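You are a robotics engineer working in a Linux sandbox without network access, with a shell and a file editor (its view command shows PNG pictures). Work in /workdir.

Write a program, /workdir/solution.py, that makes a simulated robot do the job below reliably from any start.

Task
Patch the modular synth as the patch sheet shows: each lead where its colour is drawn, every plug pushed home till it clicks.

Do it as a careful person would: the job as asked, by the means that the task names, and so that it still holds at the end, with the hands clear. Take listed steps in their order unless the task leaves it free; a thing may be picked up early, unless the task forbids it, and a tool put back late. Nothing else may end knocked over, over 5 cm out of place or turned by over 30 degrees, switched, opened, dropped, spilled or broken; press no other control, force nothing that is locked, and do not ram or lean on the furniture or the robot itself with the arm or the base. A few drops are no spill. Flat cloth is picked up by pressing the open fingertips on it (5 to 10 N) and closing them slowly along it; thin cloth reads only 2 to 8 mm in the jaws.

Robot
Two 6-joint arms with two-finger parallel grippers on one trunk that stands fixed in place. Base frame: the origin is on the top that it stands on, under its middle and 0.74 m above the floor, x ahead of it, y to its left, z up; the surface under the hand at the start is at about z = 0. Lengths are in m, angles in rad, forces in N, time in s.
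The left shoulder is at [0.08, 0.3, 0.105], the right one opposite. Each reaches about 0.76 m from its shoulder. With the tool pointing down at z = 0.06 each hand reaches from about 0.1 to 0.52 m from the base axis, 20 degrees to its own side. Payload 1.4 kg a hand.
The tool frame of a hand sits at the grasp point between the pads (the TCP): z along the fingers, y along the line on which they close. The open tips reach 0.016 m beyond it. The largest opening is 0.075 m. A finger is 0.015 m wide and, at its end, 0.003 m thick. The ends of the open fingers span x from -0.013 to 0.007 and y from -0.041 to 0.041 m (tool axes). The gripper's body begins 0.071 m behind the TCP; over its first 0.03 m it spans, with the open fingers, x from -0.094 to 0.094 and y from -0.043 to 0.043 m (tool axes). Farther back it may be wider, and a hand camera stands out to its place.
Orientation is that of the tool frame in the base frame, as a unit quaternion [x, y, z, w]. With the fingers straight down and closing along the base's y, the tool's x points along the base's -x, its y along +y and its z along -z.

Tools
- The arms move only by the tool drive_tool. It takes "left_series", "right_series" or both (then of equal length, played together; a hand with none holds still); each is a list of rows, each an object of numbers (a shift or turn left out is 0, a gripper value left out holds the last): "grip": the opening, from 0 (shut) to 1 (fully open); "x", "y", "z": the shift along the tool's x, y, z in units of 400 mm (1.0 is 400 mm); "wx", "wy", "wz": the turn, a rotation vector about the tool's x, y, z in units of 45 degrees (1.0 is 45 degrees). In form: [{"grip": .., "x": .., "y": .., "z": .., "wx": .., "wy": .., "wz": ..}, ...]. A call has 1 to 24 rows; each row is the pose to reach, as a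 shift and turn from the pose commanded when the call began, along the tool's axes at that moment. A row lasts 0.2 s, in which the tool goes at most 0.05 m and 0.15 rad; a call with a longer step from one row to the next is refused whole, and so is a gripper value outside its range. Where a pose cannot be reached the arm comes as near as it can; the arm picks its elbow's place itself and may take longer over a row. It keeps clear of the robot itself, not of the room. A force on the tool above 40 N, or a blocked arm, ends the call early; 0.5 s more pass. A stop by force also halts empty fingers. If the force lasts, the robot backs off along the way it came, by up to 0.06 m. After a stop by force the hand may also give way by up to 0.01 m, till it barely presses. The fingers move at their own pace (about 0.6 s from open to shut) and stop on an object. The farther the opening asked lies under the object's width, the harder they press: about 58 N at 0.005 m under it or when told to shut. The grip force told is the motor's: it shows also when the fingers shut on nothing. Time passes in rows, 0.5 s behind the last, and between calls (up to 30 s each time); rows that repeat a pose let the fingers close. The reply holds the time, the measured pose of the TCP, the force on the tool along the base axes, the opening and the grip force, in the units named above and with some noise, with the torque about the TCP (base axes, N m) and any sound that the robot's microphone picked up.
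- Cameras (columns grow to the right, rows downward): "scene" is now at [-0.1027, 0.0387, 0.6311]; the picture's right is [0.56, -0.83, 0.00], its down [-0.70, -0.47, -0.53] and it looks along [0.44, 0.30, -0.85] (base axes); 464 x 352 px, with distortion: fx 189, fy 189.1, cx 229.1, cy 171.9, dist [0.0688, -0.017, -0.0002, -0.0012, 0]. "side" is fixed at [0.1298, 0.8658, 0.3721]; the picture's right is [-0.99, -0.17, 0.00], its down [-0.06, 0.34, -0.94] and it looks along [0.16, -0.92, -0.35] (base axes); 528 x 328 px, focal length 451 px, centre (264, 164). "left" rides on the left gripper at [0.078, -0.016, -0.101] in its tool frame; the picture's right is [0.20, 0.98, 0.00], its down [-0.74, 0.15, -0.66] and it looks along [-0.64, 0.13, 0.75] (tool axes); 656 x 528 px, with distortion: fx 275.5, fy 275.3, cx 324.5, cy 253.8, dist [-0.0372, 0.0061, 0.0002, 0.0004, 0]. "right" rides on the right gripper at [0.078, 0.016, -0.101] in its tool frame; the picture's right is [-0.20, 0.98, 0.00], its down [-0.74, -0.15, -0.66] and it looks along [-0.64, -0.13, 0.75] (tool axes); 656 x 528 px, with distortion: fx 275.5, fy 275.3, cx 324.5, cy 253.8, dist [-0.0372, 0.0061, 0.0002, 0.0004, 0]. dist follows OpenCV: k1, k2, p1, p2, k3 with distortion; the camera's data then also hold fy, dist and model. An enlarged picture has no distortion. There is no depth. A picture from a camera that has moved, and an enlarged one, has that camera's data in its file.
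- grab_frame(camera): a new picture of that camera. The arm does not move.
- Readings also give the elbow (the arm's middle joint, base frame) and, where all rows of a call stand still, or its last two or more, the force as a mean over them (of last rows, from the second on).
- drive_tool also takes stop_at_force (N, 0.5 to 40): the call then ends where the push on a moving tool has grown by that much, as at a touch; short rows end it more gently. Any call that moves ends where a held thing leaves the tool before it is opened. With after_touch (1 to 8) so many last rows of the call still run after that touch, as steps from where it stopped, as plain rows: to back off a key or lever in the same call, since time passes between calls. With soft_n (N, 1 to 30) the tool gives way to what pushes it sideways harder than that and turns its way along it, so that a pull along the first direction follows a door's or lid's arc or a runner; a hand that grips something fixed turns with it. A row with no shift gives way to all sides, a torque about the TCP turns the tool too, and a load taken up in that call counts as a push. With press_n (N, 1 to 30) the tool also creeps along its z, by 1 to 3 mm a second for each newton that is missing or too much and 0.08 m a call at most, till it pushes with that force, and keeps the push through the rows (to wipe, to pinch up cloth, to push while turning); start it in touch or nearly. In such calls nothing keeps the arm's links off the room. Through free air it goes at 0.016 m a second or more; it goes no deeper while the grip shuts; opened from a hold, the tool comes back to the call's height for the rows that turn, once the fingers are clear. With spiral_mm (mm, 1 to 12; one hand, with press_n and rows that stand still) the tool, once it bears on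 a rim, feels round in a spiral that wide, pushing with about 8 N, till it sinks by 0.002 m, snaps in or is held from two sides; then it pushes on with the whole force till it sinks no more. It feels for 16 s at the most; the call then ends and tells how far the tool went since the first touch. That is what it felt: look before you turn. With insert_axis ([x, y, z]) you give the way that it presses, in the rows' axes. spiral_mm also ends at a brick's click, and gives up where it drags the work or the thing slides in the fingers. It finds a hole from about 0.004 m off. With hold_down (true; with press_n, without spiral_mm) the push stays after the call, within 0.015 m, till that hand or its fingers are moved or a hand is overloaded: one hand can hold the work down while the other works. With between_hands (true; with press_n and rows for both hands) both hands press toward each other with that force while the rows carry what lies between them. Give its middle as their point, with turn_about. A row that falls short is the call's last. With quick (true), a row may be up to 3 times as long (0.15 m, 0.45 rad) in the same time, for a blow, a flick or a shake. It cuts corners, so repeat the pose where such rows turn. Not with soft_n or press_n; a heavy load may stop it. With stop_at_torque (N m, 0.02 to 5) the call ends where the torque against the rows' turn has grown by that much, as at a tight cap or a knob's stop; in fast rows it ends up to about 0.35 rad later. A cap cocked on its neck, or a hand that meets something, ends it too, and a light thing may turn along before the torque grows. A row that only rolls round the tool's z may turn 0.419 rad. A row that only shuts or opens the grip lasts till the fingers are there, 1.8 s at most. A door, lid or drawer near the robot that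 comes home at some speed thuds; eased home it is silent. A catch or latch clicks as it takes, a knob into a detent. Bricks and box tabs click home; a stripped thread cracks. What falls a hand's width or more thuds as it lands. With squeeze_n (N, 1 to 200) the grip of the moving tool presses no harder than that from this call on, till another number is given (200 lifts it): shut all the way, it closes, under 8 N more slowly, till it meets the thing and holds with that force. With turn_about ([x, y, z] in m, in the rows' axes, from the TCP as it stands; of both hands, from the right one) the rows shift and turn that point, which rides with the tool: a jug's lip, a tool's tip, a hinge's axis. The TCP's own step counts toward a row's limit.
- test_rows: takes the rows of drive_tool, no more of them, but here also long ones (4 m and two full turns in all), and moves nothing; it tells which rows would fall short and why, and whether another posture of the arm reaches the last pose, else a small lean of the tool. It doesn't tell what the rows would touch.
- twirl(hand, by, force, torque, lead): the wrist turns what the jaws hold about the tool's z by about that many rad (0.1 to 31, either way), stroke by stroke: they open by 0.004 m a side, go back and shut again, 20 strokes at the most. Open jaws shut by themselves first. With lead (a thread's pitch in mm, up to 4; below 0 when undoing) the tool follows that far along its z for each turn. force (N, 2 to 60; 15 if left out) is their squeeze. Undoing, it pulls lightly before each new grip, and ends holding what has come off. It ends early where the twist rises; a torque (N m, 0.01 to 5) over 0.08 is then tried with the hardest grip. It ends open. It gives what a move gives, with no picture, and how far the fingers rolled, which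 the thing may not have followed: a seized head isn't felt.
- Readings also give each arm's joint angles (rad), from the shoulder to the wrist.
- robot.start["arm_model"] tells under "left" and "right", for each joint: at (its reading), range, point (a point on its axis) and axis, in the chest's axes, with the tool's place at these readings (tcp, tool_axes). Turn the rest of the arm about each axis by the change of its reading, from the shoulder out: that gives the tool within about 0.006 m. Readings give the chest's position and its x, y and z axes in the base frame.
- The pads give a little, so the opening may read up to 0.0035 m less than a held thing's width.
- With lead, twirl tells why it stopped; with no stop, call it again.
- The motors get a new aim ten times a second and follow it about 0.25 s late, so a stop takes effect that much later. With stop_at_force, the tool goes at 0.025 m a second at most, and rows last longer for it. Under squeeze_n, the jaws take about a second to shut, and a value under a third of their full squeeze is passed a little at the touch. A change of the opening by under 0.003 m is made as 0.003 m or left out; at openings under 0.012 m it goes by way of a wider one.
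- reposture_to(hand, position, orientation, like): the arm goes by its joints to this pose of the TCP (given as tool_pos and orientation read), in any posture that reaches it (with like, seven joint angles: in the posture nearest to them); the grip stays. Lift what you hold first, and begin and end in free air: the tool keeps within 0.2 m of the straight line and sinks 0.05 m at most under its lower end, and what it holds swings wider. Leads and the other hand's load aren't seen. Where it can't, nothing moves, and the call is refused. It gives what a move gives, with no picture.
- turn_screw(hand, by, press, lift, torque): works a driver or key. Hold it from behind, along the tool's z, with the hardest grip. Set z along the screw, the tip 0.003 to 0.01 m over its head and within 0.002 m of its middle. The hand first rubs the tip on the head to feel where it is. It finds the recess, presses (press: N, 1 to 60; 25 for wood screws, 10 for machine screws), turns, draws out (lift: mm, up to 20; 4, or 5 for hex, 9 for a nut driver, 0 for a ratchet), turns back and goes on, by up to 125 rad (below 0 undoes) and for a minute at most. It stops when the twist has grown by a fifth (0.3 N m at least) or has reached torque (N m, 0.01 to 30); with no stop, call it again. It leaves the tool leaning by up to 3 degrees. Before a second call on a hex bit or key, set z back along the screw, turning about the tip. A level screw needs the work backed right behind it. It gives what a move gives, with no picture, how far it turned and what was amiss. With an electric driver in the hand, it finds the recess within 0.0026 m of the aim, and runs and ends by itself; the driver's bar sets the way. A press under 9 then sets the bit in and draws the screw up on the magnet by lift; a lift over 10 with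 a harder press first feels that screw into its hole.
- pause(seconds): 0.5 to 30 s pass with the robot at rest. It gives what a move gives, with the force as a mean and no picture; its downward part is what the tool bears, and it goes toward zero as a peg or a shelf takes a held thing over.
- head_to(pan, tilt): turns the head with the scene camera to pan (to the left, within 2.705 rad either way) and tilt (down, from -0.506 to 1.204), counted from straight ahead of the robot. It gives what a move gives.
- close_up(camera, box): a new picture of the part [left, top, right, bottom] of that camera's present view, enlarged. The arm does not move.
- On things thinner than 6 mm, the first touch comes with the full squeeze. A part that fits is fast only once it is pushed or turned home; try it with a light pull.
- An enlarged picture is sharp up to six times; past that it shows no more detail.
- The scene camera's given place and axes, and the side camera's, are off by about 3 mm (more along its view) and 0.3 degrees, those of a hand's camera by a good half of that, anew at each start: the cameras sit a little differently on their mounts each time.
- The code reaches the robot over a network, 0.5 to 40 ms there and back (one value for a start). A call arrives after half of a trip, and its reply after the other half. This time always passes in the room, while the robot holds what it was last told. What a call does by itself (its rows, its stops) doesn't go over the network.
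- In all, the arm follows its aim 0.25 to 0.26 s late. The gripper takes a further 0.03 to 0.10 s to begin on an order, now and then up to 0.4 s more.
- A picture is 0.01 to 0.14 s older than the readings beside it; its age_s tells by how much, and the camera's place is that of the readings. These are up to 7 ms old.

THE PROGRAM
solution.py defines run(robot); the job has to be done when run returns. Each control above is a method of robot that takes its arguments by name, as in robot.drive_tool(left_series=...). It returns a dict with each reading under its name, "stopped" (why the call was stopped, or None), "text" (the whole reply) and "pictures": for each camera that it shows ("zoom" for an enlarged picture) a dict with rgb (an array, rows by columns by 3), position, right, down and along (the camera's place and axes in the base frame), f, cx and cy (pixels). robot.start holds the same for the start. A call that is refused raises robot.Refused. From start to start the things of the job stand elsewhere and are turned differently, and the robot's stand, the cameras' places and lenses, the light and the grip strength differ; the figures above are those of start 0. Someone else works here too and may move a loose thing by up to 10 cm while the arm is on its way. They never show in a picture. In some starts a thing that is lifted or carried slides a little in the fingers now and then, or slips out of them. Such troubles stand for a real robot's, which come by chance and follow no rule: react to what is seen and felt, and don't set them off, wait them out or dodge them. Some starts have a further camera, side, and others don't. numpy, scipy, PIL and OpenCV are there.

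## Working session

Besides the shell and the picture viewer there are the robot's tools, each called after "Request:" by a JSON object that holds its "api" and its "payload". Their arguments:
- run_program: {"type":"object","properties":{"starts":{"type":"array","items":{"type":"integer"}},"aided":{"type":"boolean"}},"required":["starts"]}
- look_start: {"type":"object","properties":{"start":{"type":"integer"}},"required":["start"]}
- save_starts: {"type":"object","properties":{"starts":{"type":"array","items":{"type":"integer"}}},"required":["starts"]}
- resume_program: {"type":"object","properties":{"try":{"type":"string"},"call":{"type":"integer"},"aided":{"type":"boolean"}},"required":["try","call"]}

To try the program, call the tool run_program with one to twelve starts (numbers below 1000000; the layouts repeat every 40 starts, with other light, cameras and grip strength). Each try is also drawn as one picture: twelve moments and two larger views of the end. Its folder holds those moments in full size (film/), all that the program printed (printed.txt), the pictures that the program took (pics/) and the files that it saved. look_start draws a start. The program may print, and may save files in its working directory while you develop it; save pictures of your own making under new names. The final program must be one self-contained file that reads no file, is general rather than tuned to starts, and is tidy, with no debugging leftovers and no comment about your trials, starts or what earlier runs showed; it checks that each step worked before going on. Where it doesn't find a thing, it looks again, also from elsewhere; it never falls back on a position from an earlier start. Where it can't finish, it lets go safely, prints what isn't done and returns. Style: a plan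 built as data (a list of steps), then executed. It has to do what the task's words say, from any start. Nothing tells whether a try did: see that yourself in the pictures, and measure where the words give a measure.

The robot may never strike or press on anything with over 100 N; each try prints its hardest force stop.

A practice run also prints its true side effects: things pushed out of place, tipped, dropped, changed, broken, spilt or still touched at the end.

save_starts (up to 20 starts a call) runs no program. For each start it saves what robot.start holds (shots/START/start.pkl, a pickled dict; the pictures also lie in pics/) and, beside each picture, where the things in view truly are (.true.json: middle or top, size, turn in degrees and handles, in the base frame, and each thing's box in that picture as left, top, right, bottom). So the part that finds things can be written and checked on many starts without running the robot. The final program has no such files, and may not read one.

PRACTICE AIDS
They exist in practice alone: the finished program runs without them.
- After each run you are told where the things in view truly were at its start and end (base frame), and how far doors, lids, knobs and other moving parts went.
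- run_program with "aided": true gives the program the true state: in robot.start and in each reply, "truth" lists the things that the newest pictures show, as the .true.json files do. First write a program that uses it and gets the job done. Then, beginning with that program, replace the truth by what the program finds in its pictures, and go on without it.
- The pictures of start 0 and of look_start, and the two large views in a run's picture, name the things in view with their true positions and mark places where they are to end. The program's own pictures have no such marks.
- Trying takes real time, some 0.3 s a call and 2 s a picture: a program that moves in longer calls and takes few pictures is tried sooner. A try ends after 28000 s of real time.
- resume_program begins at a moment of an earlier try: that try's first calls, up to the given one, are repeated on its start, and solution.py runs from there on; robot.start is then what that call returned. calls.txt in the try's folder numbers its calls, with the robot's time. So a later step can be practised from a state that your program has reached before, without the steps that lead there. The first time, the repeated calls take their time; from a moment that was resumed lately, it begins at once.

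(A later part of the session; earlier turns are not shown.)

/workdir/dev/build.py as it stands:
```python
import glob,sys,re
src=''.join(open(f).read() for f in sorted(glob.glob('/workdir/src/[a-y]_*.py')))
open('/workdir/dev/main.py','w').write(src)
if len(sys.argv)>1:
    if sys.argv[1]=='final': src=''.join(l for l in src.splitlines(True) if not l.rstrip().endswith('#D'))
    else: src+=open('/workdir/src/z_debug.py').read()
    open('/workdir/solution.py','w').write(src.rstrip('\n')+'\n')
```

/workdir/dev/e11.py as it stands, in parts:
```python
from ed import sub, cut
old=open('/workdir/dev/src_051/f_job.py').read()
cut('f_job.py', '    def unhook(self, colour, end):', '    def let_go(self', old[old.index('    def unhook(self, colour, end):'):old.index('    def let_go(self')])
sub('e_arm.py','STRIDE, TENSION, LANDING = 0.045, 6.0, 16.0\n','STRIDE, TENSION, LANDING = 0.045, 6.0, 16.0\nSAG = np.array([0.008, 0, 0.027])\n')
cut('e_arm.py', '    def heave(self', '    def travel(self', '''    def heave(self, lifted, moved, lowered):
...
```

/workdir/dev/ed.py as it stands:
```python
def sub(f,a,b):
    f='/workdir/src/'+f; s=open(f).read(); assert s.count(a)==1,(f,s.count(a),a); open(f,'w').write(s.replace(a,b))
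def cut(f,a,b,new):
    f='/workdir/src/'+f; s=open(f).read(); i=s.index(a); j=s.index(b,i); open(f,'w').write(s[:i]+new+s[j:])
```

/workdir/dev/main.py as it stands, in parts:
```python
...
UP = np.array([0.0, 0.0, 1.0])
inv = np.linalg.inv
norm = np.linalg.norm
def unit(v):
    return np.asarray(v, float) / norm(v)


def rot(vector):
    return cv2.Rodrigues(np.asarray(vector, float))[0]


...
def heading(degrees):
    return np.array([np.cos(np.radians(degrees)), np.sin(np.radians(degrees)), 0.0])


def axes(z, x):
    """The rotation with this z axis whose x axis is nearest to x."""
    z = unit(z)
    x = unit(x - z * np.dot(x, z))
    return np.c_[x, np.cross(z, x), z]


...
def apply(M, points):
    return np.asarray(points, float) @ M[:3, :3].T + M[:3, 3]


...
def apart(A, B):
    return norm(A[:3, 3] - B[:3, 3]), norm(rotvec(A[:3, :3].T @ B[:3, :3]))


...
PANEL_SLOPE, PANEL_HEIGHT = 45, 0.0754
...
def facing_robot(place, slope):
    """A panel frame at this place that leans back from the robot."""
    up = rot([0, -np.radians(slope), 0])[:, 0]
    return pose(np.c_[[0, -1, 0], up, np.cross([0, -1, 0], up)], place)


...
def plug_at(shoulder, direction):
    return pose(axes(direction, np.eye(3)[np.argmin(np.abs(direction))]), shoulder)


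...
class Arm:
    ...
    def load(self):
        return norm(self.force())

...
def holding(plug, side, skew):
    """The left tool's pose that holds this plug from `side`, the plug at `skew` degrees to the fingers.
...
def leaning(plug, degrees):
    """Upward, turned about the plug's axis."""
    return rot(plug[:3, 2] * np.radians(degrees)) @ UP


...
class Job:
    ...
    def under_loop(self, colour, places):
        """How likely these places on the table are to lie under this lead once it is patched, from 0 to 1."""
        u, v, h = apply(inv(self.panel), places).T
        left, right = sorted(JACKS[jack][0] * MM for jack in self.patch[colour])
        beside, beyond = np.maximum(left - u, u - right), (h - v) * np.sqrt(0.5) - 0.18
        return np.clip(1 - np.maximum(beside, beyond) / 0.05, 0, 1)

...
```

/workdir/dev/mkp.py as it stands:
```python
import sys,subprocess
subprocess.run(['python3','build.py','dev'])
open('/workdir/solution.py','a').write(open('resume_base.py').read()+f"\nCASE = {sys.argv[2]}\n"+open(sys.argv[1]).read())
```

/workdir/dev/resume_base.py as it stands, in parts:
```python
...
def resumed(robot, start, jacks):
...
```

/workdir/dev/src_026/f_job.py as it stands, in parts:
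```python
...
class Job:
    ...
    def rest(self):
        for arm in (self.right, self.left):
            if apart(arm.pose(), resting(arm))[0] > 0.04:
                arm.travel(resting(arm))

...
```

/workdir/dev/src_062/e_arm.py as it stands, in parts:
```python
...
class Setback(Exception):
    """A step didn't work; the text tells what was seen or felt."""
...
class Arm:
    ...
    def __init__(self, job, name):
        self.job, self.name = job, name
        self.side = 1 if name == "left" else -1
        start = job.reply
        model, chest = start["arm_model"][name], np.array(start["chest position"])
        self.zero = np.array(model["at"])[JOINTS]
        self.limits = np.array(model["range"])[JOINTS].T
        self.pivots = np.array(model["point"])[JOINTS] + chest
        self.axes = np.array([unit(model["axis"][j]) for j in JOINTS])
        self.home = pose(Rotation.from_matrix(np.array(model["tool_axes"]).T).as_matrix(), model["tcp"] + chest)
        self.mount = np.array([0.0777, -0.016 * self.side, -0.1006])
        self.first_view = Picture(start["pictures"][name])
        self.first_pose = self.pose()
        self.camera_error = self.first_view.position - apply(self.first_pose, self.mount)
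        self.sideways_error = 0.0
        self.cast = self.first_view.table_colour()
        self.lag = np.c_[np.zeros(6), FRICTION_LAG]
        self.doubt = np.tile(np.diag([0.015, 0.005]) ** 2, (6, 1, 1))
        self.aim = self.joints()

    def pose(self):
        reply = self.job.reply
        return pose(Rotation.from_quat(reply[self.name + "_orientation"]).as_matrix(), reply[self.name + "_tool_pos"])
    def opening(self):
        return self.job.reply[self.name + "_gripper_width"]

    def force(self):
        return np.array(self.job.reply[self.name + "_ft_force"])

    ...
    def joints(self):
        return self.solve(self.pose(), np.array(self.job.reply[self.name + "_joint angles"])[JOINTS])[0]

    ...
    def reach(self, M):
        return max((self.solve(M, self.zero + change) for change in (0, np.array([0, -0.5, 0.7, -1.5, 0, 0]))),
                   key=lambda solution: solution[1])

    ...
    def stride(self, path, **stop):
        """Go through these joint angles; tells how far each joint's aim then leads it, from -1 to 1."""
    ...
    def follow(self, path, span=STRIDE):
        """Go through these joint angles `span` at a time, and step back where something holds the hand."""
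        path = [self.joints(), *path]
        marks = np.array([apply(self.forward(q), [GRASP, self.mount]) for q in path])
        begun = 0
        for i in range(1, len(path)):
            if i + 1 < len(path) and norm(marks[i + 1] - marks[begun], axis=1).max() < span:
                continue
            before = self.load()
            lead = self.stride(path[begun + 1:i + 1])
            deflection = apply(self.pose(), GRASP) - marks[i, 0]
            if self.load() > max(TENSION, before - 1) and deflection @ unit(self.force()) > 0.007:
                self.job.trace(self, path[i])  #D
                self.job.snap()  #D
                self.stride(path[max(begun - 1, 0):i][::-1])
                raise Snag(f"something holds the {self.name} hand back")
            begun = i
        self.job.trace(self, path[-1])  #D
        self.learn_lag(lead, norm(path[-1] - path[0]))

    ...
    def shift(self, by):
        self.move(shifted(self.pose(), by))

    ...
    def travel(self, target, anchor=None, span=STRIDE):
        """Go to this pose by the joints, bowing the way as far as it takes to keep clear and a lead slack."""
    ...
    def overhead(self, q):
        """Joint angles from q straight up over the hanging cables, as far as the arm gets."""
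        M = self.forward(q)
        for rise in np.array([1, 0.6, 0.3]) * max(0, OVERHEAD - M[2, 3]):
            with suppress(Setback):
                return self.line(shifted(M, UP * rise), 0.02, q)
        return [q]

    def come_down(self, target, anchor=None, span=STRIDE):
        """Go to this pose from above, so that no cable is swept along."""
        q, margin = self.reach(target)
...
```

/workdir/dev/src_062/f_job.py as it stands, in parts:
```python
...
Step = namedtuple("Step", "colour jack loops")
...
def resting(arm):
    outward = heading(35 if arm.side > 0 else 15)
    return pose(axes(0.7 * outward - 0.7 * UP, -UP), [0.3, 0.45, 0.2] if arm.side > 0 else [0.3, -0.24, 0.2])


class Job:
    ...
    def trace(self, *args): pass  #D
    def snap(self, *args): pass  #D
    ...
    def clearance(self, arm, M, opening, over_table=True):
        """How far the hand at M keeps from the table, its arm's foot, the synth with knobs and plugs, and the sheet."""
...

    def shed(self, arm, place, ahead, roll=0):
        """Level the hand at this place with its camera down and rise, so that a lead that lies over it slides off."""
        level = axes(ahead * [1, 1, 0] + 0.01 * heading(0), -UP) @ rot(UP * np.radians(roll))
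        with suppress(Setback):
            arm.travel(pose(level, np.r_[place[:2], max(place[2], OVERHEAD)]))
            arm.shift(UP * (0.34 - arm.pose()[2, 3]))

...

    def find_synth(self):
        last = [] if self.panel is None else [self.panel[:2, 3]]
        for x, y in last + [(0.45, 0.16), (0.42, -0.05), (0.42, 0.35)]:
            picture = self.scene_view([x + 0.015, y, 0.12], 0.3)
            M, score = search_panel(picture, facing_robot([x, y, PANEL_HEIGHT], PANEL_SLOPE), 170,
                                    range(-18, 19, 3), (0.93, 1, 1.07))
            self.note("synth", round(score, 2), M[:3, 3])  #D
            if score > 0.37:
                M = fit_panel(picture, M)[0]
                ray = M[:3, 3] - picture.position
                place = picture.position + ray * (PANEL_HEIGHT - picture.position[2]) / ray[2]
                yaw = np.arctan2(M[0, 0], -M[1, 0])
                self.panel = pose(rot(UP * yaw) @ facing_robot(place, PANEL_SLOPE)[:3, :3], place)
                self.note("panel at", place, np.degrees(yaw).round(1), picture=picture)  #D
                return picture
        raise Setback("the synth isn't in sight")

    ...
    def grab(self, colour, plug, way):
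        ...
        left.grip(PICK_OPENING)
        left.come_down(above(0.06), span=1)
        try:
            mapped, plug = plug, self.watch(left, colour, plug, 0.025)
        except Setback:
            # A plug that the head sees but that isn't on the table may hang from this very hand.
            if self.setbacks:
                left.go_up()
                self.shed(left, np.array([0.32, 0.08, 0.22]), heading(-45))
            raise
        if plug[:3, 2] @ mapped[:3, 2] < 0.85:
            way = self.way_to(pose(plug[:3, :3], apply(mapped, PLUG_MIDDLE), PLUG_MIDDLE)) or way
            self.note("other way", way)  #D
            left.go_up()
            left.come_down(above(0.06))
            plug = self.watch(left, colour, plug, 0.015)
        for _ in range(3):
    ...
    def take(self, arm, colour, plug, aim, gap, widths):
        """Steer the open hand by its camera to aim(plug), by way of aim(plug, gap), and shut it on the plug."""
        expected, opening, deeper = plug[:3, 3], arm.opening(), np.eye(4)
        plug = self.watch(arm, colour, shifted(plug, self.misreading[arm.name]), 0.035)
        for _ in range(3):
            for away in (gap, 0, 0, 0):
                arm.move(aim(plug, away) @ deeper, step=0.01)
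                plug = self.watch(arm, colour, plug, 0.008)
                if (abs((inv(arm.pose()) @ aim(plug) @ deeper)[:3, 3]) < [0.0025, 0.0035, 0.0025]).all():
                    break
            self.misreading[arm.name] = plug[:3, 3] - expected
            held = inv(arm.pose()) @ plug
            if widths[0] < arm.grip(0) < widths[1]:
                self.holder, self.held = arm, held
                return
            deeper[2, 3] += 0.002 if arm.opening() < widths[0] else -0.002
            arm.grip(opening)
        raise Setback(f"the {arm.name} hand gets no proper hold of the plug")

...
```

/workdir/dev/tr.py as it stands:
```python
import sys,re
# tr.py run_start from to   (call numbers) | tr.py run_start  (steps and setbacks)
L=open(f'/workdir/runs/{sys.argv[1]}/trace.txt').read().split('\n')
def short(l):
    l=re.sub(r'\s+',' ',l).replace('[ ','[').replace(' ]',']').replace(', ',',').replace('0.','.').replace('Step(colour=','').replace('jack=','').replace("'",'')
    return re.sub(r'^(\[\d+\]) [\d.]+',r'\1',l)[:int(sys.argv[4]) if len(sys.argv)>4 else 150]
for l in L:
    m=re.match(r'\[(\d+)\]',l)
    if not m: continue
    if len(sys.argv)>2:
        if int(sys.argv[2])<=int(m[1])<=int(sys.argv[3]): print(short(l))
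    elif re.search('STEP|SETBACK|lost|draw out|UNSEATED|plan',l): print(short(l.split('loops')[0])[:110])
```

```bash
cd /workdir/dev; python3 - <<'E'
from ed import *
cut('f_job.py','    def shed(self','    def find_synth','''    def shed(self, arm, camera, roll=0):
        """Level the hand, its camera down and at this place, and rise, so that a lead that lies over it slides off."""
        now = arm.joints()

        def merit(M):
            q, margin = arm.reach(M)
            return 10 * min(margin, 0.25) + 100 * min(self.clearance(arm, M, arm.opening()), 0.02) - norm(q - now)

        levels = [pose(axes(heading(toward), -UP) @ rot(UP * np.radians(roll)), camera + UP * rise, arm.mount)
                  for toward in range(-75, 76, 15) for rise in (0, 0.03, 0.06)]
        with suppress(Setback):
            arm.travel(max(levels, key=lambda M: merit(M) - 20 * norm(apply(M, arm.mount) - camera)))
            arm.shift(UP * (0.34 - arm.pose()[2, 3]))

    def withdraw(self, arm):
        """Take an empty hand to its rest, and out of a lead that holds it back."""
        for roll in (0, -60, 60):
            with suppress(Setback):
                if apart(arm.pose(), resting(arm))[0] > 0.04:
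                    arm.travel(resting(arm))
                return
            self.shed(arm, apply(arm.pose(), arm.mount) + 0.04 * arm.tug, roll)
        raise Setback(f"the {arm.name} hand doesn't come free")

''')
sub('f_job.py','self.shed(left, np.array([0.32, 0.08, 0.22]), heading(-45))','self.shed(left, np.array([0.25, 0.15, 0.14]))')
sub('e_arm.py','''                self.job.snap()  #D
                self.stride(path[max''','''                self.job.snap()  #D
                self.tug = unit(self.force())
                self.stride(path[max''')
sub('e_arm.py','''        self.aim = self.joints()

    def pose''','''        self.aim = self.joints()
        self.tug = np.zeros(3)

    def pose''')
sub('f_job.py','''            with suppress(Setback):
                self.withdraw(arm)

    def plug_in''','''            with suppress(Setback):
                self.withdraw(arm)
        self.withdraw(self.right)
        self.withdraw(self.left)

    def plug_in''')
# angular convergence
sub('f_job.py','''                if (abs((inv(arm.pose()) @ aim(plug) @ deeper)[:3, 3]) < [0.0025, 0.0035, 0.0025]).all():
                    break
''','''                rest = inv(arm.pose()) @ aim(plug) @ deeper
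                if (abs(rest[:3, 3]) < [0.0025, 0.0035, 0.0025]).all() and norm(rest[:2, 2]) < 0.14:
                    break
''')
E
grep -n "def let_go" -A22 /workdir/src/f_job.py
cat > pw.py <<'E'


def _run(robot):
    job = resumed(robot, *CASE)
    step = Step("blue", "wobbler sine", ())
    P = np.array([.436, .198, .075])
    job.panel = job.stood = pose(rot(UP * np.radians(-0.3)) @ facing_robot(P, PANEL_SLOPE)[:3, :3], P)
    try:
        job.withdraw(job.left)
        job.snap()
        print("free")
        for _ in range(4):
            if step.jack not in job.plugged:
                job.plug_in(step)
    except Setback as setback:
        print(setback)
    print(job.plugged)
E
python3 mkp.py pw.py '82, ["sequencer pitch", "oscillator pitch","oscillator pulse", "filter in","filter cutoff","filter out", "output in"]'
# statistics of in-hand tilt and of tip heights at contact over past runs
python3 - <<'E'
import glob,re,numpy as np
tilt=[];tips=[]
for f in sorted(glob.glob('/workdir/runs/0[56]*_start*/trace.txt')):
    L=open(f).read().splitlines()
    for i,l in enumerate(L):
        if ' roll ' in l:
            for m in L[i:i+8]:
                if 'in hand' in m:
                    v=re.findall(r'\[([^\]]*)\]',m)
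                    tilt.append((float(v[2].split()[0]),f.split('/')[3],m.split()[0])); break
a=np.degrees(np.arcsin([t[0] for t in tilt])); print(len(a),np.percentile(a,[0,1,5,25,50,75,95,99,100]).round(1))
print([t for t in tilt if abs(t[0])>0.16])
E
```

```text
744:    def let_go(self, step):
745-        """Take the free hand away, then lay down what the other one holds."""
746-        holder, self.holder = self.holder, None
747-        for arm in sorted((self.right, self.left), key=lambda arm: arm is holder):
748-            if apart(arm.pose(), resting(arm))[0] < 0.04:
749-                continue
750-            with suppress(Setback):
751-                if arm is holder and arm.opening() > PIN_WIDTH[0]:
752-                    arm.shift(arm.pose()[:3, 2] * -0.03)
753-                    self.lay_down(arm, step)
754-            with suppress(Setback):
755-                arm.grip(0.026)
756-                arm.shift(arm.pose()[:3, 2] * -0.045 + UP * 0.02)
757-                arm.go_up()
758-            with suppress(Setback):
759-                self.withdraw(arm)
760-        self.withdraw(self.right)
761-        self.withdraw(self.left)
762-
763-    def plug_in(self, step):
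764-        self.note("STEP", step)  #D
765-        try:
766-            self.survey()
299 [-1.2 -0.9 -0.5  0.   0.3  0.7  1.2  2.1 19. ]
[(0.325, '062_start82', '[855]')]
```

```bash
cd /workdir/dev; python3 - <<'E'
import glob,re,numpy as np
from collections import defaultdict
rows=defaultdict(list)
for f in sorted(glob.glob('/workdir/runs/0[456]*_start*/trace.txt')):
    L=open(f).read().splitlines(); key=None
    for i,l in enumerate(L):
        if ' roll ' in l: key=(f.split('/')[3],l.split()[0])
        if 'in hand' in l and key and i>2:
            p=L[i-2]
            m=re.search(r' F \[([^\]]*)\]',p)
            if not m or ' left ' not in p: continue
            F=np.linalg.norm([float(x) for x in m.group(1).split(',')])
            tip=[float(x) for x in re.findall(r'\[([^\]]*)\]',l)[-1].split()]
            share=float(l.split('in hand')[1].split()[0])
            if F>8: rows[key].append((round(tip[2],1),round(F),share))
print(len(rows))
for k,v in rows.items():
    if any(t[0]>2.8 for t in v): print(k,v)
print('low', [(k,v) for k,v in rows.items() if len(v)>7 and not any(t[0]>2.8 for t in v)])
E
```

```text
322
('062_start82', '[616]') [(3.6, 16, 0.39), (3.7, 16, 0.37), (3.8, 16, 0.35), (3.4, 17, 0.35), (3.5, 14, 0.37), (4.1, 16, 0.35), (3.2, 18, 0.39), (3.3, 16, 0.46), (3.2, 14, 0.37), (3.6, 17, 0.41), (3.3, 19, 0.35), (3.1, 16, 0.35)]
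low [(('042_start29', '[548]'), [(-8.7, 8, 0.87), (-7.0, 12, 0.7), (-0.2, 13, 0.72), (-0.1, 17, 0.67), (0.1, 15, 0.7), (-0.1, 14, 0.72), (-0.2, 15, 0.72), (-0.0, 14, 0.72), (0.2, 16, 0.72), (0.1, 16, 0.59)]), (('042_start50', '[680]'), [(0.1, 17, 0.76), (-0.3, 17, 0.85), (-0.2, 17, 0.85), (-0.0, 15, 0.87), (0.1, 15, 0.8), (-0.2, 15, 0.7), (-3.1, 8, 0.93), (-6.8, 10, 0.83)]), (('051_start62', '[82]'), [(-0.0, 15, 0.93), (-0.1, 18, 0.98), (-0.1, 15, 0.93), (-0.0, 16, 0.96), (-0.1, 14, 0.93), (-0.0, 15, 0.96), (0.2, 13, 0.93), (-0.2, 16, 0.91), (-0.4, 17, 0.93), (0.4, 14, 0.89), (-0.4, 15, 0.93), (-0.2, 15, 0.91)]), (('051_start62', '[570]'), [(0.2, 14, 0.8), (-0.1, 14, 0.85), (-0.1, 18, 0.76), (-0.0, 14, 0.85), (-0.1, 13, 0.85), (-0.0, 13, 0.78), (0.1, 13, 0.87), (0.2, 15, 0.76), (0.1, 12, 0.8), (-0.2, 15, 0.8), (-0.0, 12, 0.78), (-0.2, 17, 0.8)]), (('051_start62', '[734]'), [(-0.4, 18, 0.8), (-0.1, 12, 0.72), (-0.3, 17, 0.76), (0.3, 15, 0.72), (-0.3, 14, 0.72), (-0.0, 15, 0.72), (-0.1, 12, 0.72), (-0.1, 13, 0.8), (-0.1, 13, 0.78), (-0.1, 17, 0.67)]), (('051_start62', '[917]'), [(-0.1, 12, 0.85), (-0.1, 12, 0.8), (-0.1, 15, 0.96), (0.3, 13, 0.8), (-0.2, 13, 0.85), (-0.1, 13, 0.85), (-0.1, 19, 0.8), (0.1, 13, 0.74), (0.3, 12, 0.76), (-0.8, 13, 0.89), (-7.5, 10, 0.96)]), (('051_start62', '[1330]'), [(0.1, 16, 0.5), (0.2, 16, 0.63), (-0.2, 11, 0.76), (0.1, 18, 0.76), (-0.2, 17, 0.76), (0.4, 13, 0.7), (-0.3, 15, 0.78), (-0.1, 13, 0.7), (-0.2, 14, 0.65), (-0.1, 18, 0.74), (0.3, 14, 0.83)]), (('051_start62', '[1481]'), [(0.7, 15, 0.52), (-0.0, 14, 0.61), (0.1, 15, 0.83), (-0.3, 15, 0.78), (0.2, 19, 0.63), (-0.1, 16, 0.61), (-0.0, 16, 0.63), (-0.0, 17, 0.7), (-0.0, 18, 0.65), (-0.2, 17, 0.67), (0.1, 16, 0.7), (0.2, 16, 0.72)]), (('051_start62', '[1628]'), [(0.7, 18, 0.67), (0.4,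 14, 0.7), (0.3, 13, 0.67), (-0.2, 17, 0.72), (-0.1, 11, 0.67), (-0.2, 17, 0.72), (-0.1, 13, 0.76), (-0.0, 19, 0.76), (0.1, 14, 0.76), (-0.4, 16, 0.74), (0.4, 17, 0.65), (-0.2, 12, 0.74)]), (('051_start62', '[1779]'), [(-0.6, 14, 0.98), (-0.0, 13, 0.78), (-0.2, 14, 0.8), (-0.0, 16, 1.0), (-0.2, 16, 1.0), (-0.3, 13, 0.91), (0.1, 15, 0.76), (0.2, 11, 0.83), (-0.4, 12, 1.0), (0.4, 12, 0.87)]), (('051_start62', '[2154]'), [(-0.1, 16, 0.74), (0.3, 15, 0.7), (-0.3, 14, 0.79), (0.6, 15, 0.83), (-0.2, 16, 0.8), (0.4, 15, 0.83), (-0.0, 12, 0.8), (0.1, 15, 0.79), (0.1, 15, 0.76), (0.2, 16, 0.83), (-0.4, 13, 0.78)]), (('051_start62', '[2307]'), [(0.4, 15, 0.74), (-0.3, 15, 0.76), (-0.2, 15, 0.91), (0.4, 15, 0.93), (-0.4, 14, 0.83), (-0.3, 17, 0.91), (0.4, 15, 0.87), (-0.2, 16, 0.8), (-0.3, 15, 0.91), (-0.0, 18, 0.7), (0.3, 19, 0.7), (-0.1, 16, 0.91)]), (('051_start62', '[2457]'), [(-0.4, 15, 0.8), (0.1, 14, 0.93), (-0.0, 14, 0.74), (0.1, 15, 0.7), (-0.5, 15, 0.87), (0.2, 16, 0.93), (-0.2, 14, 0.89), (0.1, 15, 0.93), (0.2, 16, 0.96), (-0.4, 13, 0.67), (-0.0, 13, 0.91)]), (('051_start62', '[2608]'), [(0.3, 15, 0.96), (0.0, 17, 0.76), (0.4, 16, 0.96), (-0.2, 17, 0.83), (0.2, 18, 0.93), (-0.0, 15, 0.91), (0.3, 16, 0.89), (-0.4, 12, 0.91), (-0.2, 14, 0.96), (0.1, 12, 0.93), (0.1, 16, 0.96)]), (('051_start62', '[2764]'), [(0.0, 16, 0.78), (-0.1, 12, 0.76), (0.0, 13, 0.74), (0.2, 16, 0.76), (-0.3, 15, 0.78), (0.1, 15, 0.87), (-0.0, 15, 0.87), (0.1, 15, 0.83), (-0.2, 17, 0.7), (0.2, 15, 0.7), (-0.1, 16, 0.85)]), (('051_start62', '[2928]'), [(0.1, 15, 0.91), (0.1, 16, 0.89), (-0.3, 16, 0.7), (0.5, 16, 0.74), (-0.5, 16, 0.7), (0.3, 14, 0.78), (0.1, 15, 0.74), (-0.1, 15, 0.7), (0.2, 15, 0.65), (-0.1, 16, 0.76)]), (('051_start62', '[3083]'), [(0.4, 18, 0.72), (-0.1, 15, 0.91), (0.1, 17, 0.78),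 (0.2, 14, 0.67), (-0.3, 17, 0.74), (0.2, 11, 0.72), (0.3, 18, 0.67), (-0.0, 13, 0.96), (0.0, 15, 0.72), (0.1, 14, 0.87), (-0.2, 14, 0.91), (0.2, 12, 0.72)]), (('051_start64', '[703]'), [(-3.6, 8, 0.98), (-3.6, 9, 0.76), (-3.7, 15, 0.78), (-3.1, 21, 0.74), (-3.3, 13, 0.8), (-3.5, 21, 0.74), (-3.0, 9, 0.78), (-4.0, 13, 0.87), (-3.6, 19, 0.78), (-3.4, 9, 0.83), (-3.6, 15, 0.85), (-3.5, 20, 0.8), (-3.1, 10, 0.93), (-3.6, 14, 0.83), (-3.2, 22, 0.78), (-3.6, 14, 0.8), (-3.5, 21, 0.78)]), (('062_start82', '[849]'), [(1.9, 23, 0.81), (0.7, 16, 0.93), (0.5, 16, 0.91), (-6.5, 17, 0.93), (-0.1, 16, 0.95), (-0.1, 18, 1.0), (0.1, 16, 1.0), (0.1, 17, 1.0), (0.1, 18, 1.0), (-0.1, 17, 1.0), (-0.0, 20, 0.95), (-0.1, 16, 0.95)]), (('062_start90', '[649]'), [(-0.7, 17, 0.93), (-0.2, 16, 0.85), (0.1, 18, 0.91), (-0.2, 15, 0.85), (0.2, 12, 0.91), (0.1, 13, 0.8), (-0.1, 15, 0.8), (-3.9, 9, 1.0), (-6.2, 11, 0.8)]), (('062_start91', '[821]'), [(-0.1, 12, 0.85), (-0.1, 11, 0.85), (0.1, 13, 0.83), (-0.1, 11, 0.83), (-0.1, 11, 0.87), (-0.2, 15, 0.85), (0.2, 12, 0.8), (-0.0, 12, 0.85), (-9.9, 9, 0.78)])]
```

Request:
{"api": "resume_program", "payload": {"try": "062_start82", "call": 1699}}

```text
start 82: the program ran to its end; ended at 2054 s after 231 calls; force stops 2, the hardest at 43 N; side effects: none; picture: runs/064_start82/film.png
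truly, at the start (base frame, m): yellow synth lead middle [0.244, 0.394, 0.003]; yellow patch plug middle [0.241, 0.288, 0.006], turned 169.0 degrees; yellow patch plug middle [0.279, 0.294, 0.006], turned 50.0 degrees; red synth lead middle [0.231, 0.037, 0.003]; red patch plug middle [0.211, 0.14, 0.006], turned 169.0 degrees; red patch plug middle [0.249, 0.14, 0.006], turned 23.0 degrees; blue synth lead middle [0.373, -0.066, 0.002]; blue patch plug middle [0.411, 0.006, 0.006], turned 40.0 degrees; blue patch plug middle [0.449, 0.003, 0.006], turned 16.0 degrees; green synth lead middle [0.394, 0.375, 0.003]; green patch plug middle [0.322, 0.298, 0.006], turned 107.0 degrees; green patch plug middle [0.353, 0.277, 0.006], turned 144.0 degrees; sequencer knob middle [0.458, 0.314, 0.103], turned to 135.0 degrees (shut 0.0, open 270.0); oscillator knob middle [0.458, 0.258, 0.103], turned to 0.0 degrees (shut 0.0, open 270.0); filter knob middle [0.457, 0.202, 0.103], turned to 270.0 degrees (shut 0.0, open 270.0); black piano key middle [0.448, -0.27, 0.014], turned -89.0 degrees
truly, at the end (base frame, m): yellow synth lead middle [0.3, 0.292, 0.095]; yellow patch plug middle [0.395, 0.266, 0.079], turned -74.0 degrees; yellow patch plug middle [0.385, 0.321, 0.08], turned -49.0 degrees; red synth lead middle [0.303, 0.212, 0.054]; red patch plug middle [0.379, 0.21, 0.053], turned 130.0 degrees; red patch plug middle [0.374, 0.238, 0.053], turned 136.0 degrees; blue synth lead middle [0.356, 0.133, 0.083]; blue patch plug middle [0.408, 0.189, 0.079], turned 115.0 degrees; blue patch plug middle [0.417, 0.134, 0.079], turned -64.0 degrees; green synth lead middle [0.359, 0.118, 0.074]; green patch plug middle [0.383, 0.183, 0.053], turned -90.0 degrees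; green patch plug middle [0.399, 0.086, 0.053], turned 67.0 degrees; wobbler knob middle [0.444, 0.15, 0.103], turned to 135.0 degrees (shut 0.0, open 270.0); output knob middle [0.454, 0.095, 0.103], turned to 0.0 degrees (shut 0.0, open 270.0); filter knob middle [0.435, 0.205, 0.103], turned to 270.0 degrees (shut 0.0, open 270.0); modular synth middle [0.432, 0.205, 0.063], turned -80.0 degrees
truly, parts that move: sequencer knob turns from 0 (shut) to 270 (open) degrees: 135 at the start, 134.3 to 135 on the way, 134.3 at the end; oscillator knob turns from 0 (shut) to 270 (open) degrees: 0 at the start, 0 to 0 on the way, 0 at the end; filter knob turns from 0 (shut) to 270 (open) degrees: 270 at the start, 270 to 270 on the way, 270 at the end; output knob turns from 0 (shut) to 270 (open) degrees: 0 at the start, 0 to 0 on the way, 0 at the end; wobbler knob turns from 0 (shut) to 270 (open) degrees: 135 at the start, 135 to 135 on the way, 135 at the end
free
blue into wobbler sine: the plug lay badly and has been pulled out by its cable first
blue into wobbler sine: something holds the left hand back
{'sequencer pitch': 'yellow', 'oscillator pitch': 'yellow', 'oscillator pulse': 'red', 'filter in': 'red', 'filter cutoff': 'blue', 'filter out': 'green', 'output in': 'green', 'wobbler sine': 'blue'}
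```

```bash
cd /workdir/dev; python3 tr.py 064_start82 0 140 170 | sed 's/stops so far.*//' | grep -v "route" | awk 'NR<=90'
```

```text
[3] left [.306 .233 .12] err [1.4,-1.5,-2.3] F [3.6,-3.3,-4.5] w .0259 
[4] <001> snap
[11] left [.411 .307 .196] err [.3,2.8,-6.9] F [1.4,.5,.6] w .0259 
[13] left [.409 .306 .26] err [-1.9,-.8,-22.7] F [6.2,-2.3,-1.3] w .0259 
[14] <002> snap
[18] left [.398 .382 .199] err [5.6,-7.2,-4.3] F [6.8,-4.8,-6.9] w .0259 
[19] <003> snap
[22] left [.419 .391 .152] err [-.4,1.7,-1.9] F [-.4,-1.0,2.1] w .0259 
[27] left [.418 .389 .342] err [-1.4,-2.3,1.7] F [-1.2,-1.0,-1.1] w .0259 
[33] left [.302 .447 .201] err [2.3,-3.0,1.0] F [-.7,.3,-1.3] w .0259 
[34] <004> snap
[34] STEP blue,wobbler sine,loops=())
[35] synth .5 [.424 .204 .064]
[35] <005> panel at [.414 .2 .075] 8.9
[38] <006> plugs blue [.86] [(([.321,.192]),(-102.0),None)]
[43] left [.334 .302 .198] err [.2,2.1,-2.2] F [-1.2,-.7,-2.5] w .0259 
[44] panel .43 .14 [.413 .205 .053] [-.625 -.137 .768]
[50] left [.254 .248 .199] err [-.1,-2.5,-.7] F [-2.1,.5,-1.7] w .0259 
[51] panel .58 .07 [.41 .211 .053] [-.629 -.155 .761]
[51] <007> lost
[57] left [.336 .152 .198] err [1.7,1.4,-1.5] F [-1.6,.6,-2.2] w .0259 
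[58] panel .5 .18 [.416 .217 .062] [-.648 -.166 .744]
[58] views
[59] fish [.307 .145 .022] .1306336338202192 [.512 .43 -.743] [-.607 -.431 -.668]
[60] grip left .022 .022
[63] left [.28 .133 .168] err [-1.7,1.8,-1.8] F [.6,-.1,.7] w .022 
[66] left [.283 .128 .06] err [.9,-2.3,-2.1] F [-.2,-.2,1.0] w .022 
[67] panel .45 .14 [.429 .214 .078] [-.696 -.158 .701]
[68] left [.306 .143 .046] err [.9,.0,-4.2] F [-.1,-2.8,-.1] w .022 
[69] panel .49 .18 [.429 .214 .076] [-.692 -.16 .704]
[70] left [.319 .154 .029] err [-.0,.4,-1.5] F [.4,-2.0,-.1] w .022 
[71] grip left 0 .0032
[72] <008> pinched
[81] left [.276 .187 .184] err [.1,.4,2.0] F [-.3,-.4,-2.1] w .0032 
[82] <009> snap
[85] left [.252 .186 .095] err [-.8,-.8,-.0] F [1.7,-2.3,.8] w .0032 
[86] <010> snap
[86] SETBACK blue wobbler sine the plug lay badly and has been pulled out by its cable first
[87] <011> snap
[88] grip left .026 .0262
[90] left [.23 .196 .158] err [-1.9,-2.0,4.5] F [.1,-.3,-1.7] w .0262 
[91] left [.231 .196 .168] err [.4,.3,-2.4] F [-.5,-.5,-1.5] w .0262 
[101] left [.293 .453 .201] err [-6.6,2.9,.8] F [-.7,-.8,-2.5] w .0262 
[101] STEP blue,wobbler sine,loops=())
[102] synth .56 [.413 .202 .074]
[102] <012> panel at [.414 .2 .075] 9.4
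[106] <013> plugs blue [.8] [(([.318,.159]),(-78.0),([.931,-65. ,24. ,.]))]
[107] grip left .022 .0224
[108] left [.266 .168 .166] err [-3.0,-4.0,-3.6] F [1.8,-.6,.6] w .0224 
[111] left [.272 .175 .076] err [2.5,2.5,-.9] F [.7,-1.5,1.3] w .0224 
[112] <014> watch left .36 .44 [4.4 18.7 -13.7] [2. . -3.] in tool [32.6 11.6 91.2]
[113] <015> watch left .45 .53 [4. 19.1 -14.1] [3. 1. -2.] in tool [33.1 11.1 91.3]
[115] left [.312 .201 .017] err [-2.0,2.9,-5.0] F [-2.1,.3,1.1] w .022 
[116] <016> watch left .43 .77 [-1.2 -2.8 2.] [. 1. -17.] in tool [-16.8 -4.1 3.7]
[117] left [.316 .199 .022] err [-2.3,2.6,-1.2] F [-2.8,-.3,-1.7] w .022 
[118] <017> watch left .53 .76 [2.6 -3.2 -3.3] [9. -1. -1.] in tool [-11.7 -2.4 4.5]
[119] left [.324 .188 .026] err [.2,-2.9,2.3] F [-3.5,1.4,1.1] w .022 
[120] <018> watch left .5 .64 [-.3 -5.4 1.6] [6. 1. -13.] in tool [-12.8 -7.1 37.3]
[121] left [.331 .184 .011] err [3.3,.6,4.5] F [-4.4,2.7,8.4] w .0224 
[122] grip left 0 .0098
[124] left [.3 .175 .074] err [6.5,-2.0,3.9] F [.7,.2,-2.3] w .0098 
[126] left [.288 .172 .13] err [-12.0,-2.9,-2.4] F [3.3,1.8,-1.6] w .0098 
[127] <019> snap
[128] SETBACK blue wobbler sine something holds the left hand back
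[129] <020> snap
[130] left [.289 .182 .118] err [.8,-2.6,-1.3] F [1.9,-1.6,-3.0] w .0098 
[130] lay down [.22 .18 .006] [-.287 -.497 -.819] [-.485 -.854 .19]
[132] left [.223 .192 .172] err [-.9,1.1,2.1] F [-1.9,-.5,-2.1] w .0101 
[135] left [.226 .19 .081] err [-.8,-1.0,-1.4] F [-.4,-.1,.8] w .0101 
[136] left [.227 .192 .023] err [.2,1.5,.6] F [-.8,-1.0,2.7] w .0101 
[137] grip left .026 .0259
[139] left [.242 .214 .078] err [.6,-.0,.2] F [-.1,.1,-.9] w .0259 
```

```bash
cd /workdir/dev; cat > h2.py <<'E'
import pickle,numpy as np,glob,re
from main import *
class R:
    start=pickle.load(open('/workdir/shots/0/start.pkl','rb')); Refused=Exception
job=Job(R()); left=job.left
job.patch={"yellow": ["sequencer pitch", "oscillator pitch"], "red": ["oscillator pulse", "filter in"], "blue": ["filter cutoff", "wobbler sine"], "green": ["filter out", "output in"]}
out=[]
for f in sorted(glob.glob('/workdir/runs/0[3456]*_start*/trace.txt')):
    T=open(f).read()
    if ' plan ' not in T or int(f.split('/')[3][:3])<34: continue
    blocks=re.split(r'(?m)^(?=\[\d+\] \S+ +STEP)',T)[1:]
    done={}
    for b in blocks:
        st=re.search(r"colour='(\w+)', jack='([\w ]+)'",b); c,j=st.groups()
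        for u in re.findall(r'UNSEATED ([\w ]+)',b): done.pop(u.strip(),None)
        pa=re.findall(r'panel at \[([^\]]*)\] (\S+)',b)
        pl=re.search(r'plugs \w+ \[[^\]]*\] \[\(\(\[([^\]]*)\]\), \(([^)]*)\), \(\[([^\]]*)\]',b)
        sb=re.search(r'\[(\d+)\] \S+ +SETBACK (.*)',b)
        g=re.search(r'\[(\d+)\] \S+ +grip left 0 ',b)
        if pa and pl and g and ' fish ' not in b and 'rake' not in b and 'UNHOOK' not in b:
            P=np.array(pa[0][0].split(),float); job.panel=pose(rot(UP*np.radians(float(pa[0][1])))@facing_robot(P,PANEL_SLOPE)[:3,:3],P)
            xy=np.array(pl.group(1).split(','),float); hd=float(pl.group(2)); w=np.array(pl.group(3).split(','),float)
            plug=plug_at([*xy,.006],heading(hd)); M=holding(plug,leaning(plug,w[2]),w[1])
            cam=apply(M,left.mount); full=[k for k in job.patch if list(done.values()).count(k)==2]
            ul=max([job.under_loop(k,cam*[1,1,0]) for k in full],default=0)
            snag=bool(sb and 'holds the left' in sb.group(2) and int(sb.group(1))-int(g.group(1))<14)
            out.append((f.split('/')[3],g.group(1),c,len(full),w[1],w[2],round(cam[2],3),round(float(ul),2),snag))
        if not sb: done[j]=c
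print(len(out))
a=np.array([(o[3],o[4],o[6],o[7],o[8]) for o in out],float)
for name,m in (('no loops',a[:,0]==0),('loops,cam free',(a[:,0]>0)&(a[:,3]<0.3)),('cam in,high',(a[:,3]>=0.3)&(a[:,2]>0.095)),('cam in,low',(a[:,3]>=0.3)&(a[:,2]<=0.095))):
    print(name,m.sum(),a[m,4].sum())
for o in out:
    if o[3] and (o[8] or (o[7]>=.3 and o[6]<=.095)): print(o)
E
python3 build.py; python3 h2.py
```

```text
Traceback (most recent call last):
  File "/workdir/dev/h2.py", line 22, in <module>
    xy=np.array(pl.group(1).split(','),float); hd=float(pl.group(2)); w=np.array(pl.group(3).split(','),float)
                                                                        ~~~~~~~~^^^^^^^^^^^^^^^^^^^^^^^^^^^^^^
ValueError: could not convert string to float: '[  0.05'
```

```bash
cd /workdir/dev; grep -h " plugs " /workdir/runs/062_start82/trace.txt | head -3; grep -h " plugs " /workdir/runs/042_start50/trace.txt | head -2; sed -i "s/w=np.array(pl.group(3).split(','),float)/w=np.array(pl.group(3).replace('[','').split(','),float)/" h2.py; python3 h2.py
```

```text
[17] 9.8 <003> plugs red [0.9, 0.79] [(([0.21, 0.15]), (90.0), ([ 0.05, 80.  ,  0.  ,  0.  ])), (([0.246, 0.15 ]), (96.0), ([ 0.05, 80.  ,  0.  ,  0.  ]))]
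[109] 118.0 <020> plugs red [0.84] [(([0.235, 0.177]), (-132.0), ([ 0.05, 80.  ,  0.  ,  0.  ]))]
[198] 211.8 <038> plugs green [0.62] [(([0.313, 0.287]), (-126.0), ([ 0.413, 90.   , 12.   ,  0.   ]))]
[17] 9.5 <003> plugs green [0.86, 0.83] [(([0.352, 0.193]), (-78.0), ([  0.168, -60.   ,  12.   ,   0.   ])), (([0.312, 0.186]), (-84.0), ([  0., -55.,   0.,   0.]))]
[127] 128.7 <026> plugs blue [0.91, 0.88] [(([0.349, 0.091]), (96.0), ([  0.168,  80.   , -12.   ,   0.   ])), (([0.311, 0.086]), (96.0), ([ 0.1, 90. ,  0. ,  0. ]))]Traceback (most recent call last):
  File "/workdir/dev/h2.py", line 22, in <module>
    xy=np.array(pl.group(1).split(','),float); hd=float(pl.group(2)); w=np.array(pl.group(3).replace('[','').split(','),float)
                                                                        ~~~~~~~~^^^^^^^^^^^^^^^^^^^^^^^^^^^^^^^^^^^^^^^^^^^^^^
ValueError: could not convert string to float: ''
```

```bash
cd /workdir/dev; python3 - <<'E'
s=open('h2.py').read()
s=s.replace("w=np.array(pl.group(3).replace('[','').split(','),float)","w=np.array(re.findall(r'-?[\\d.]+(?:e[-+]\\d+)?',pl.group(3)),float)")
s=s.replace("if pa and pl and g and","if pa and pl and len(re.findall(r'-?[\\d.]+(?:e[-+]\\d+)?',pl.group(3)))==4 and g and")
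open('h2.py','w').write(s)
E
python3 h2.py
```

```text
735
no loops 287 22.0
loops,cam free 324 12.0
cam in,high 73 6.0
cam in,low 51 7.0
('034_start13', '304', 'green', 1, np.float64(-60.0), np.float64(0.0), np.float64(0.066), 1.0, False)
('034_start13', '688', 'red', 3, np.float64(-55.0), np.float64(0.0), np.float64(0.055), 1.0, False)
('034_start17', '389', 'blue', 2, np.float64(80.0), np.float64(0.0), np.float64(0.13), 0.37, True)
('034_start17', '437', 'blue', 2, np.float64(80.0), np.float64(0.0), np.float64(0.13), 0.09, True)
('034_start20', '206', 'green', 1, np.float64(-55.0), np.float64(0.0), np.float64(0.055), 0.59, True)
('034_start20', '248', 'green', 1, np.float64(-55.0), np.float64(0.0), np.float64(0.055), 1.0, False)
('034_start20', '460', 'blue', 1, np.float64(-65.0), np.float64(24.0), np.float64(0.063), 0.86, False)
('034_start20', '824', 'red', 3, np.float64(-55.0), np.float64(0.0), np.float64(0.055), 1.0, False)
('034_start22', '666', 'red', 2, np.float64(-55.0), np.float64(0.0), np.float64(0.055), 0.51, False)
('034_start23', '426', 'green', 1, np.float64(-55.0), np.float64(0.0), np.float64(0.055), 0.63, False)
('037_start15', '1155', 'red', 2, np.float64(-55.0), np.float64(0.0), np.float64(0.055), 1.0, False)
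('037_start15', '1488', 'blue', 2, np.float64(100.0), np.float64(-24.0), np.float64(0.089), 0.75, False)
('037_start15', '1750', 'blue', 3, np.float64(-55.0), np.float64(0.0), np.float64(0.055), 0.9, False)
('037_start26', '773', 'red', 3, np.float64(-60.0), np.float64(0.0), np.float64(0.066), 1.0, True)
('037_start28', '854', 'red', 2, np.float64(-55.0), np.float64(0.0), np.float64(0.055), 1.0, False)
('037_start28', '977', 'green', 3, np.float64(108.0), np.float64(12.0), np.float64(0.091), 0.0, True)
('037_start28', '1076', 'green', 3, np.float64(-105.0), np.float64(0.0), np.float64(0.134), 1.0, True)
('037_start28', '1113', 'green', 3, np.float64(-105.0), np.float64(0.0), np.float64(0.134), 1.0, True)
('037_start28', '1150', 'green', 3, np.float64(-105.0), np.float64(0.0), np.float64(0.134), 1.0, True)
('037_start28', '1191', 'green', 3, np.float64(-65.0), np.float64(24.0), np.float64(0.063), 1.0, True)
('037_start28', '1270', 'green', 3, np.float64(108.0), np.float64(12.0), np.float64(0.091), 0.0, True)
('037_start28', '1354', 'green', 3, np.float64(100.0), np.float64(12.0), np.float64(0.105), 0.0, True)
('037_start32', '338', 'red', 1, np.float64(-60.0), np.float64(0.0), np.float64(0.066), 1.0, False)
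('037_start32', '532', 'green', 2, np.float64(-65.0), np.float64(12.0), np.float64(0.071), 0.84, False)
('037_start35', '955', 'green', 3, np.float64(-60.0), np.float64(0.0), np.float64(0.066), 0.84, False)
('037_start38', '574', 'green', 2, np.float64(-65.0), np.float64(-24.0), np.float64(0.077), 1.0, True)
('042_start39', '204', 'green', 1, np.float64(-55.0), np.float64(0.0), np.float64(0.055), 0.0, True)
('042_start43', '365', 'green', 1, np.float64(-65.0), np.float64(12.0), np.float64(0.071), 0.3, False)
('042_start43', '450', 'green', 1, np.float64(-51.0), np.float64(12.0), np.float64(0.042), 0.79, False)
('042_start50', '393', 'green', 1, np.float64(-55.0), np.float64(24.0), np.float64(0.044), 0.38, False)
('042_start52', '748', 'red', 3, np.float64(-60.0), np.float64(0.0), np.float64(0.066), 1.0, False)
('042_start55', '1349', 'red', 3, np.float64(-55.0), np.float64(0.0), np.float64(0.055), 0.38, False)
('051_start108', '851', 'green', 3, np.float64(-55.0), np.float64(0.0), np.float64(0.055), 0.32, False)
('051_start28', '846', 'red', 2, np.float64(-55.0), np.float64(0.0), np.float64(0.055), 1.0, False)
('051_start28', '944', 'green', 3, np.float64(108.0), np.float64(24.0), np.float64(0.089), 0.85, True)
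('051_start60', '222', 'green', 1, np.float64(-65.0), np.float64(12.0), np.float64(0.071), 0.89, True)
('051_start60', '260', 'green', 1, np.float64(-55.0), np.float64(0.0), np.float64(0.055), 1.0, False)
('051_start60', '531', 'blue', 1, np.float64(-60.0), np.float64(0.0), np.float64(0.066), 0.45, False)
('051_start60', '633', 'green', 2, np.float64(-55.0), np.float64(0.0), np.float64(0.055), 1.0, False)
('051_start61', '211', 'green', 1, np.float64(-55.0), np.float64(0.0), np.float64(0.055), 0.0, True)
('051_start61', '264', 'green', 1, np.float64(-55.0), np.float64(0.0), np.float64(0.055), 0.0, True)
('051_start61', '516', 'blue', 1, np.float64(-55.0), np.float64(0.0), np.float64(0.055), 0.63, False)
('051_start62', '1099', 'red', 1, np.float64(80.0), np.float64(0.0), np.float64(0.13), 1.0, True)
('051_start62', '1160', 'red', 1, np.float64(-55.0), np.float64(0.0), np.float64(0.055), 1.0, False)
('051_start66', '724', 'red', 3, np.float64(-55.0), np.float64(0.0), np.float64(0.055), 1.0, False)
('051_start68', '881', 'red', 3, np.float64(-55.0), np.float64(0.0), np.float64(0.055), 1.0, False)
('055_start62', '676', 'red', 2, np.float64(-55.0), np.float64(0.0), np.float64(0.055), 0.43, False)
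('055_start62', '761', 'green', 3, np.float64(-55.0), np.float64(0.0), np.float64(0.055), 0.95, False)
('055_start72', '436', 'green', 2, np.float64(-55.0), np.float64(12.0), np.float64(0.05), 1.0, False)
('055_start72', '532', 'green', 2, np.float64(-55.0), np.float64(24.0), np.float64(0.044), 1.0, False)
('055_start72', '741', 'blue', 3, np.float64(-55.0), np.float64(0.0), np.float64(0.055), 1.0, False)
('055_start73', '425', 'blue', 1, np.float64(-65.0), np.float64(12.0), np.float64(0.071), 0.55, False)
('055_start73', '522', 'green', 2, np.float64(-55.0), np.float64(-12.0), np.float64(0.057), 0.91, False)
('055_start73', '556', 'green', 2, np.float64(-65.0), np.float64(-24.0), np.float64(0.077), 1.0, False)
('055_start73', '622', 'green', 2, np.float64(-55.0), np.float64(0.0), np.float64(0.055), 0.79, False)
('055_start74', '354', 'green', 1, np.float64(-55.0), np.float64(0.0), np.float64(0.055), 0.31, False)
('062_start79', '211', 'green', 1, np.float64(-55.0), np.float64(0.0), np.float64(0.055), 0.0, True)
('062_start79', '250', 'green', 1, np.float64(-55.0), np.float64(0.0), np.float64(0.055), 0.0, True)
('062_start79', '634', 'green', 2, np.float64(-55.0), np.float64(0.0), np.float64(0.055), 0.78, False)
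('062_start80', '422', 'blue', 1, np.float64(-55.0), np.float64(0.0), np.float64(0.055), 0.52, False)
('062_start82', '209', 'green', 1, np.float64(90.0), np.float64(12.0), np.float64(0.119), 1.0, True)
('062_start82', '263', 'green', 1, np.float64(-55.0), np.float64(0.0), np.float64(0.055), 0.0, True)
('062_start82', '441', 'green', 1, np.float64(-55.0), np.float64(0.0), np.float64(0.055), 0.0, True)
('062_start82', '486', 'green', 1, np.float64(-55.0), np.float64(0.0), np.float64(0.055), 0.84, False)
('062_start82', '1524', 'green', 2, np.float64(-55.0), np.float64(0.0), np.float64(0.055), 0.0, True)
('062_start82', '1684', 'blue', 3, np.float64(-65.0), np.float64(24.0), np.float64(0.063), 1.0, True)
('062_start87', '550', 'green', 2, np.float64(-55.0), np.float64(0.0), np.float64(0.055), 0.73, False)
('062_start89', '752', 'red', 3, np.float64(-65.0), np.float64(0.0), np.float64(0.076), 1.0, False)
('062_start90', '736', 'red', 3, np.float64(-60.0), np.float64(0.0), np.float64(0.066), 1.0, False)
```

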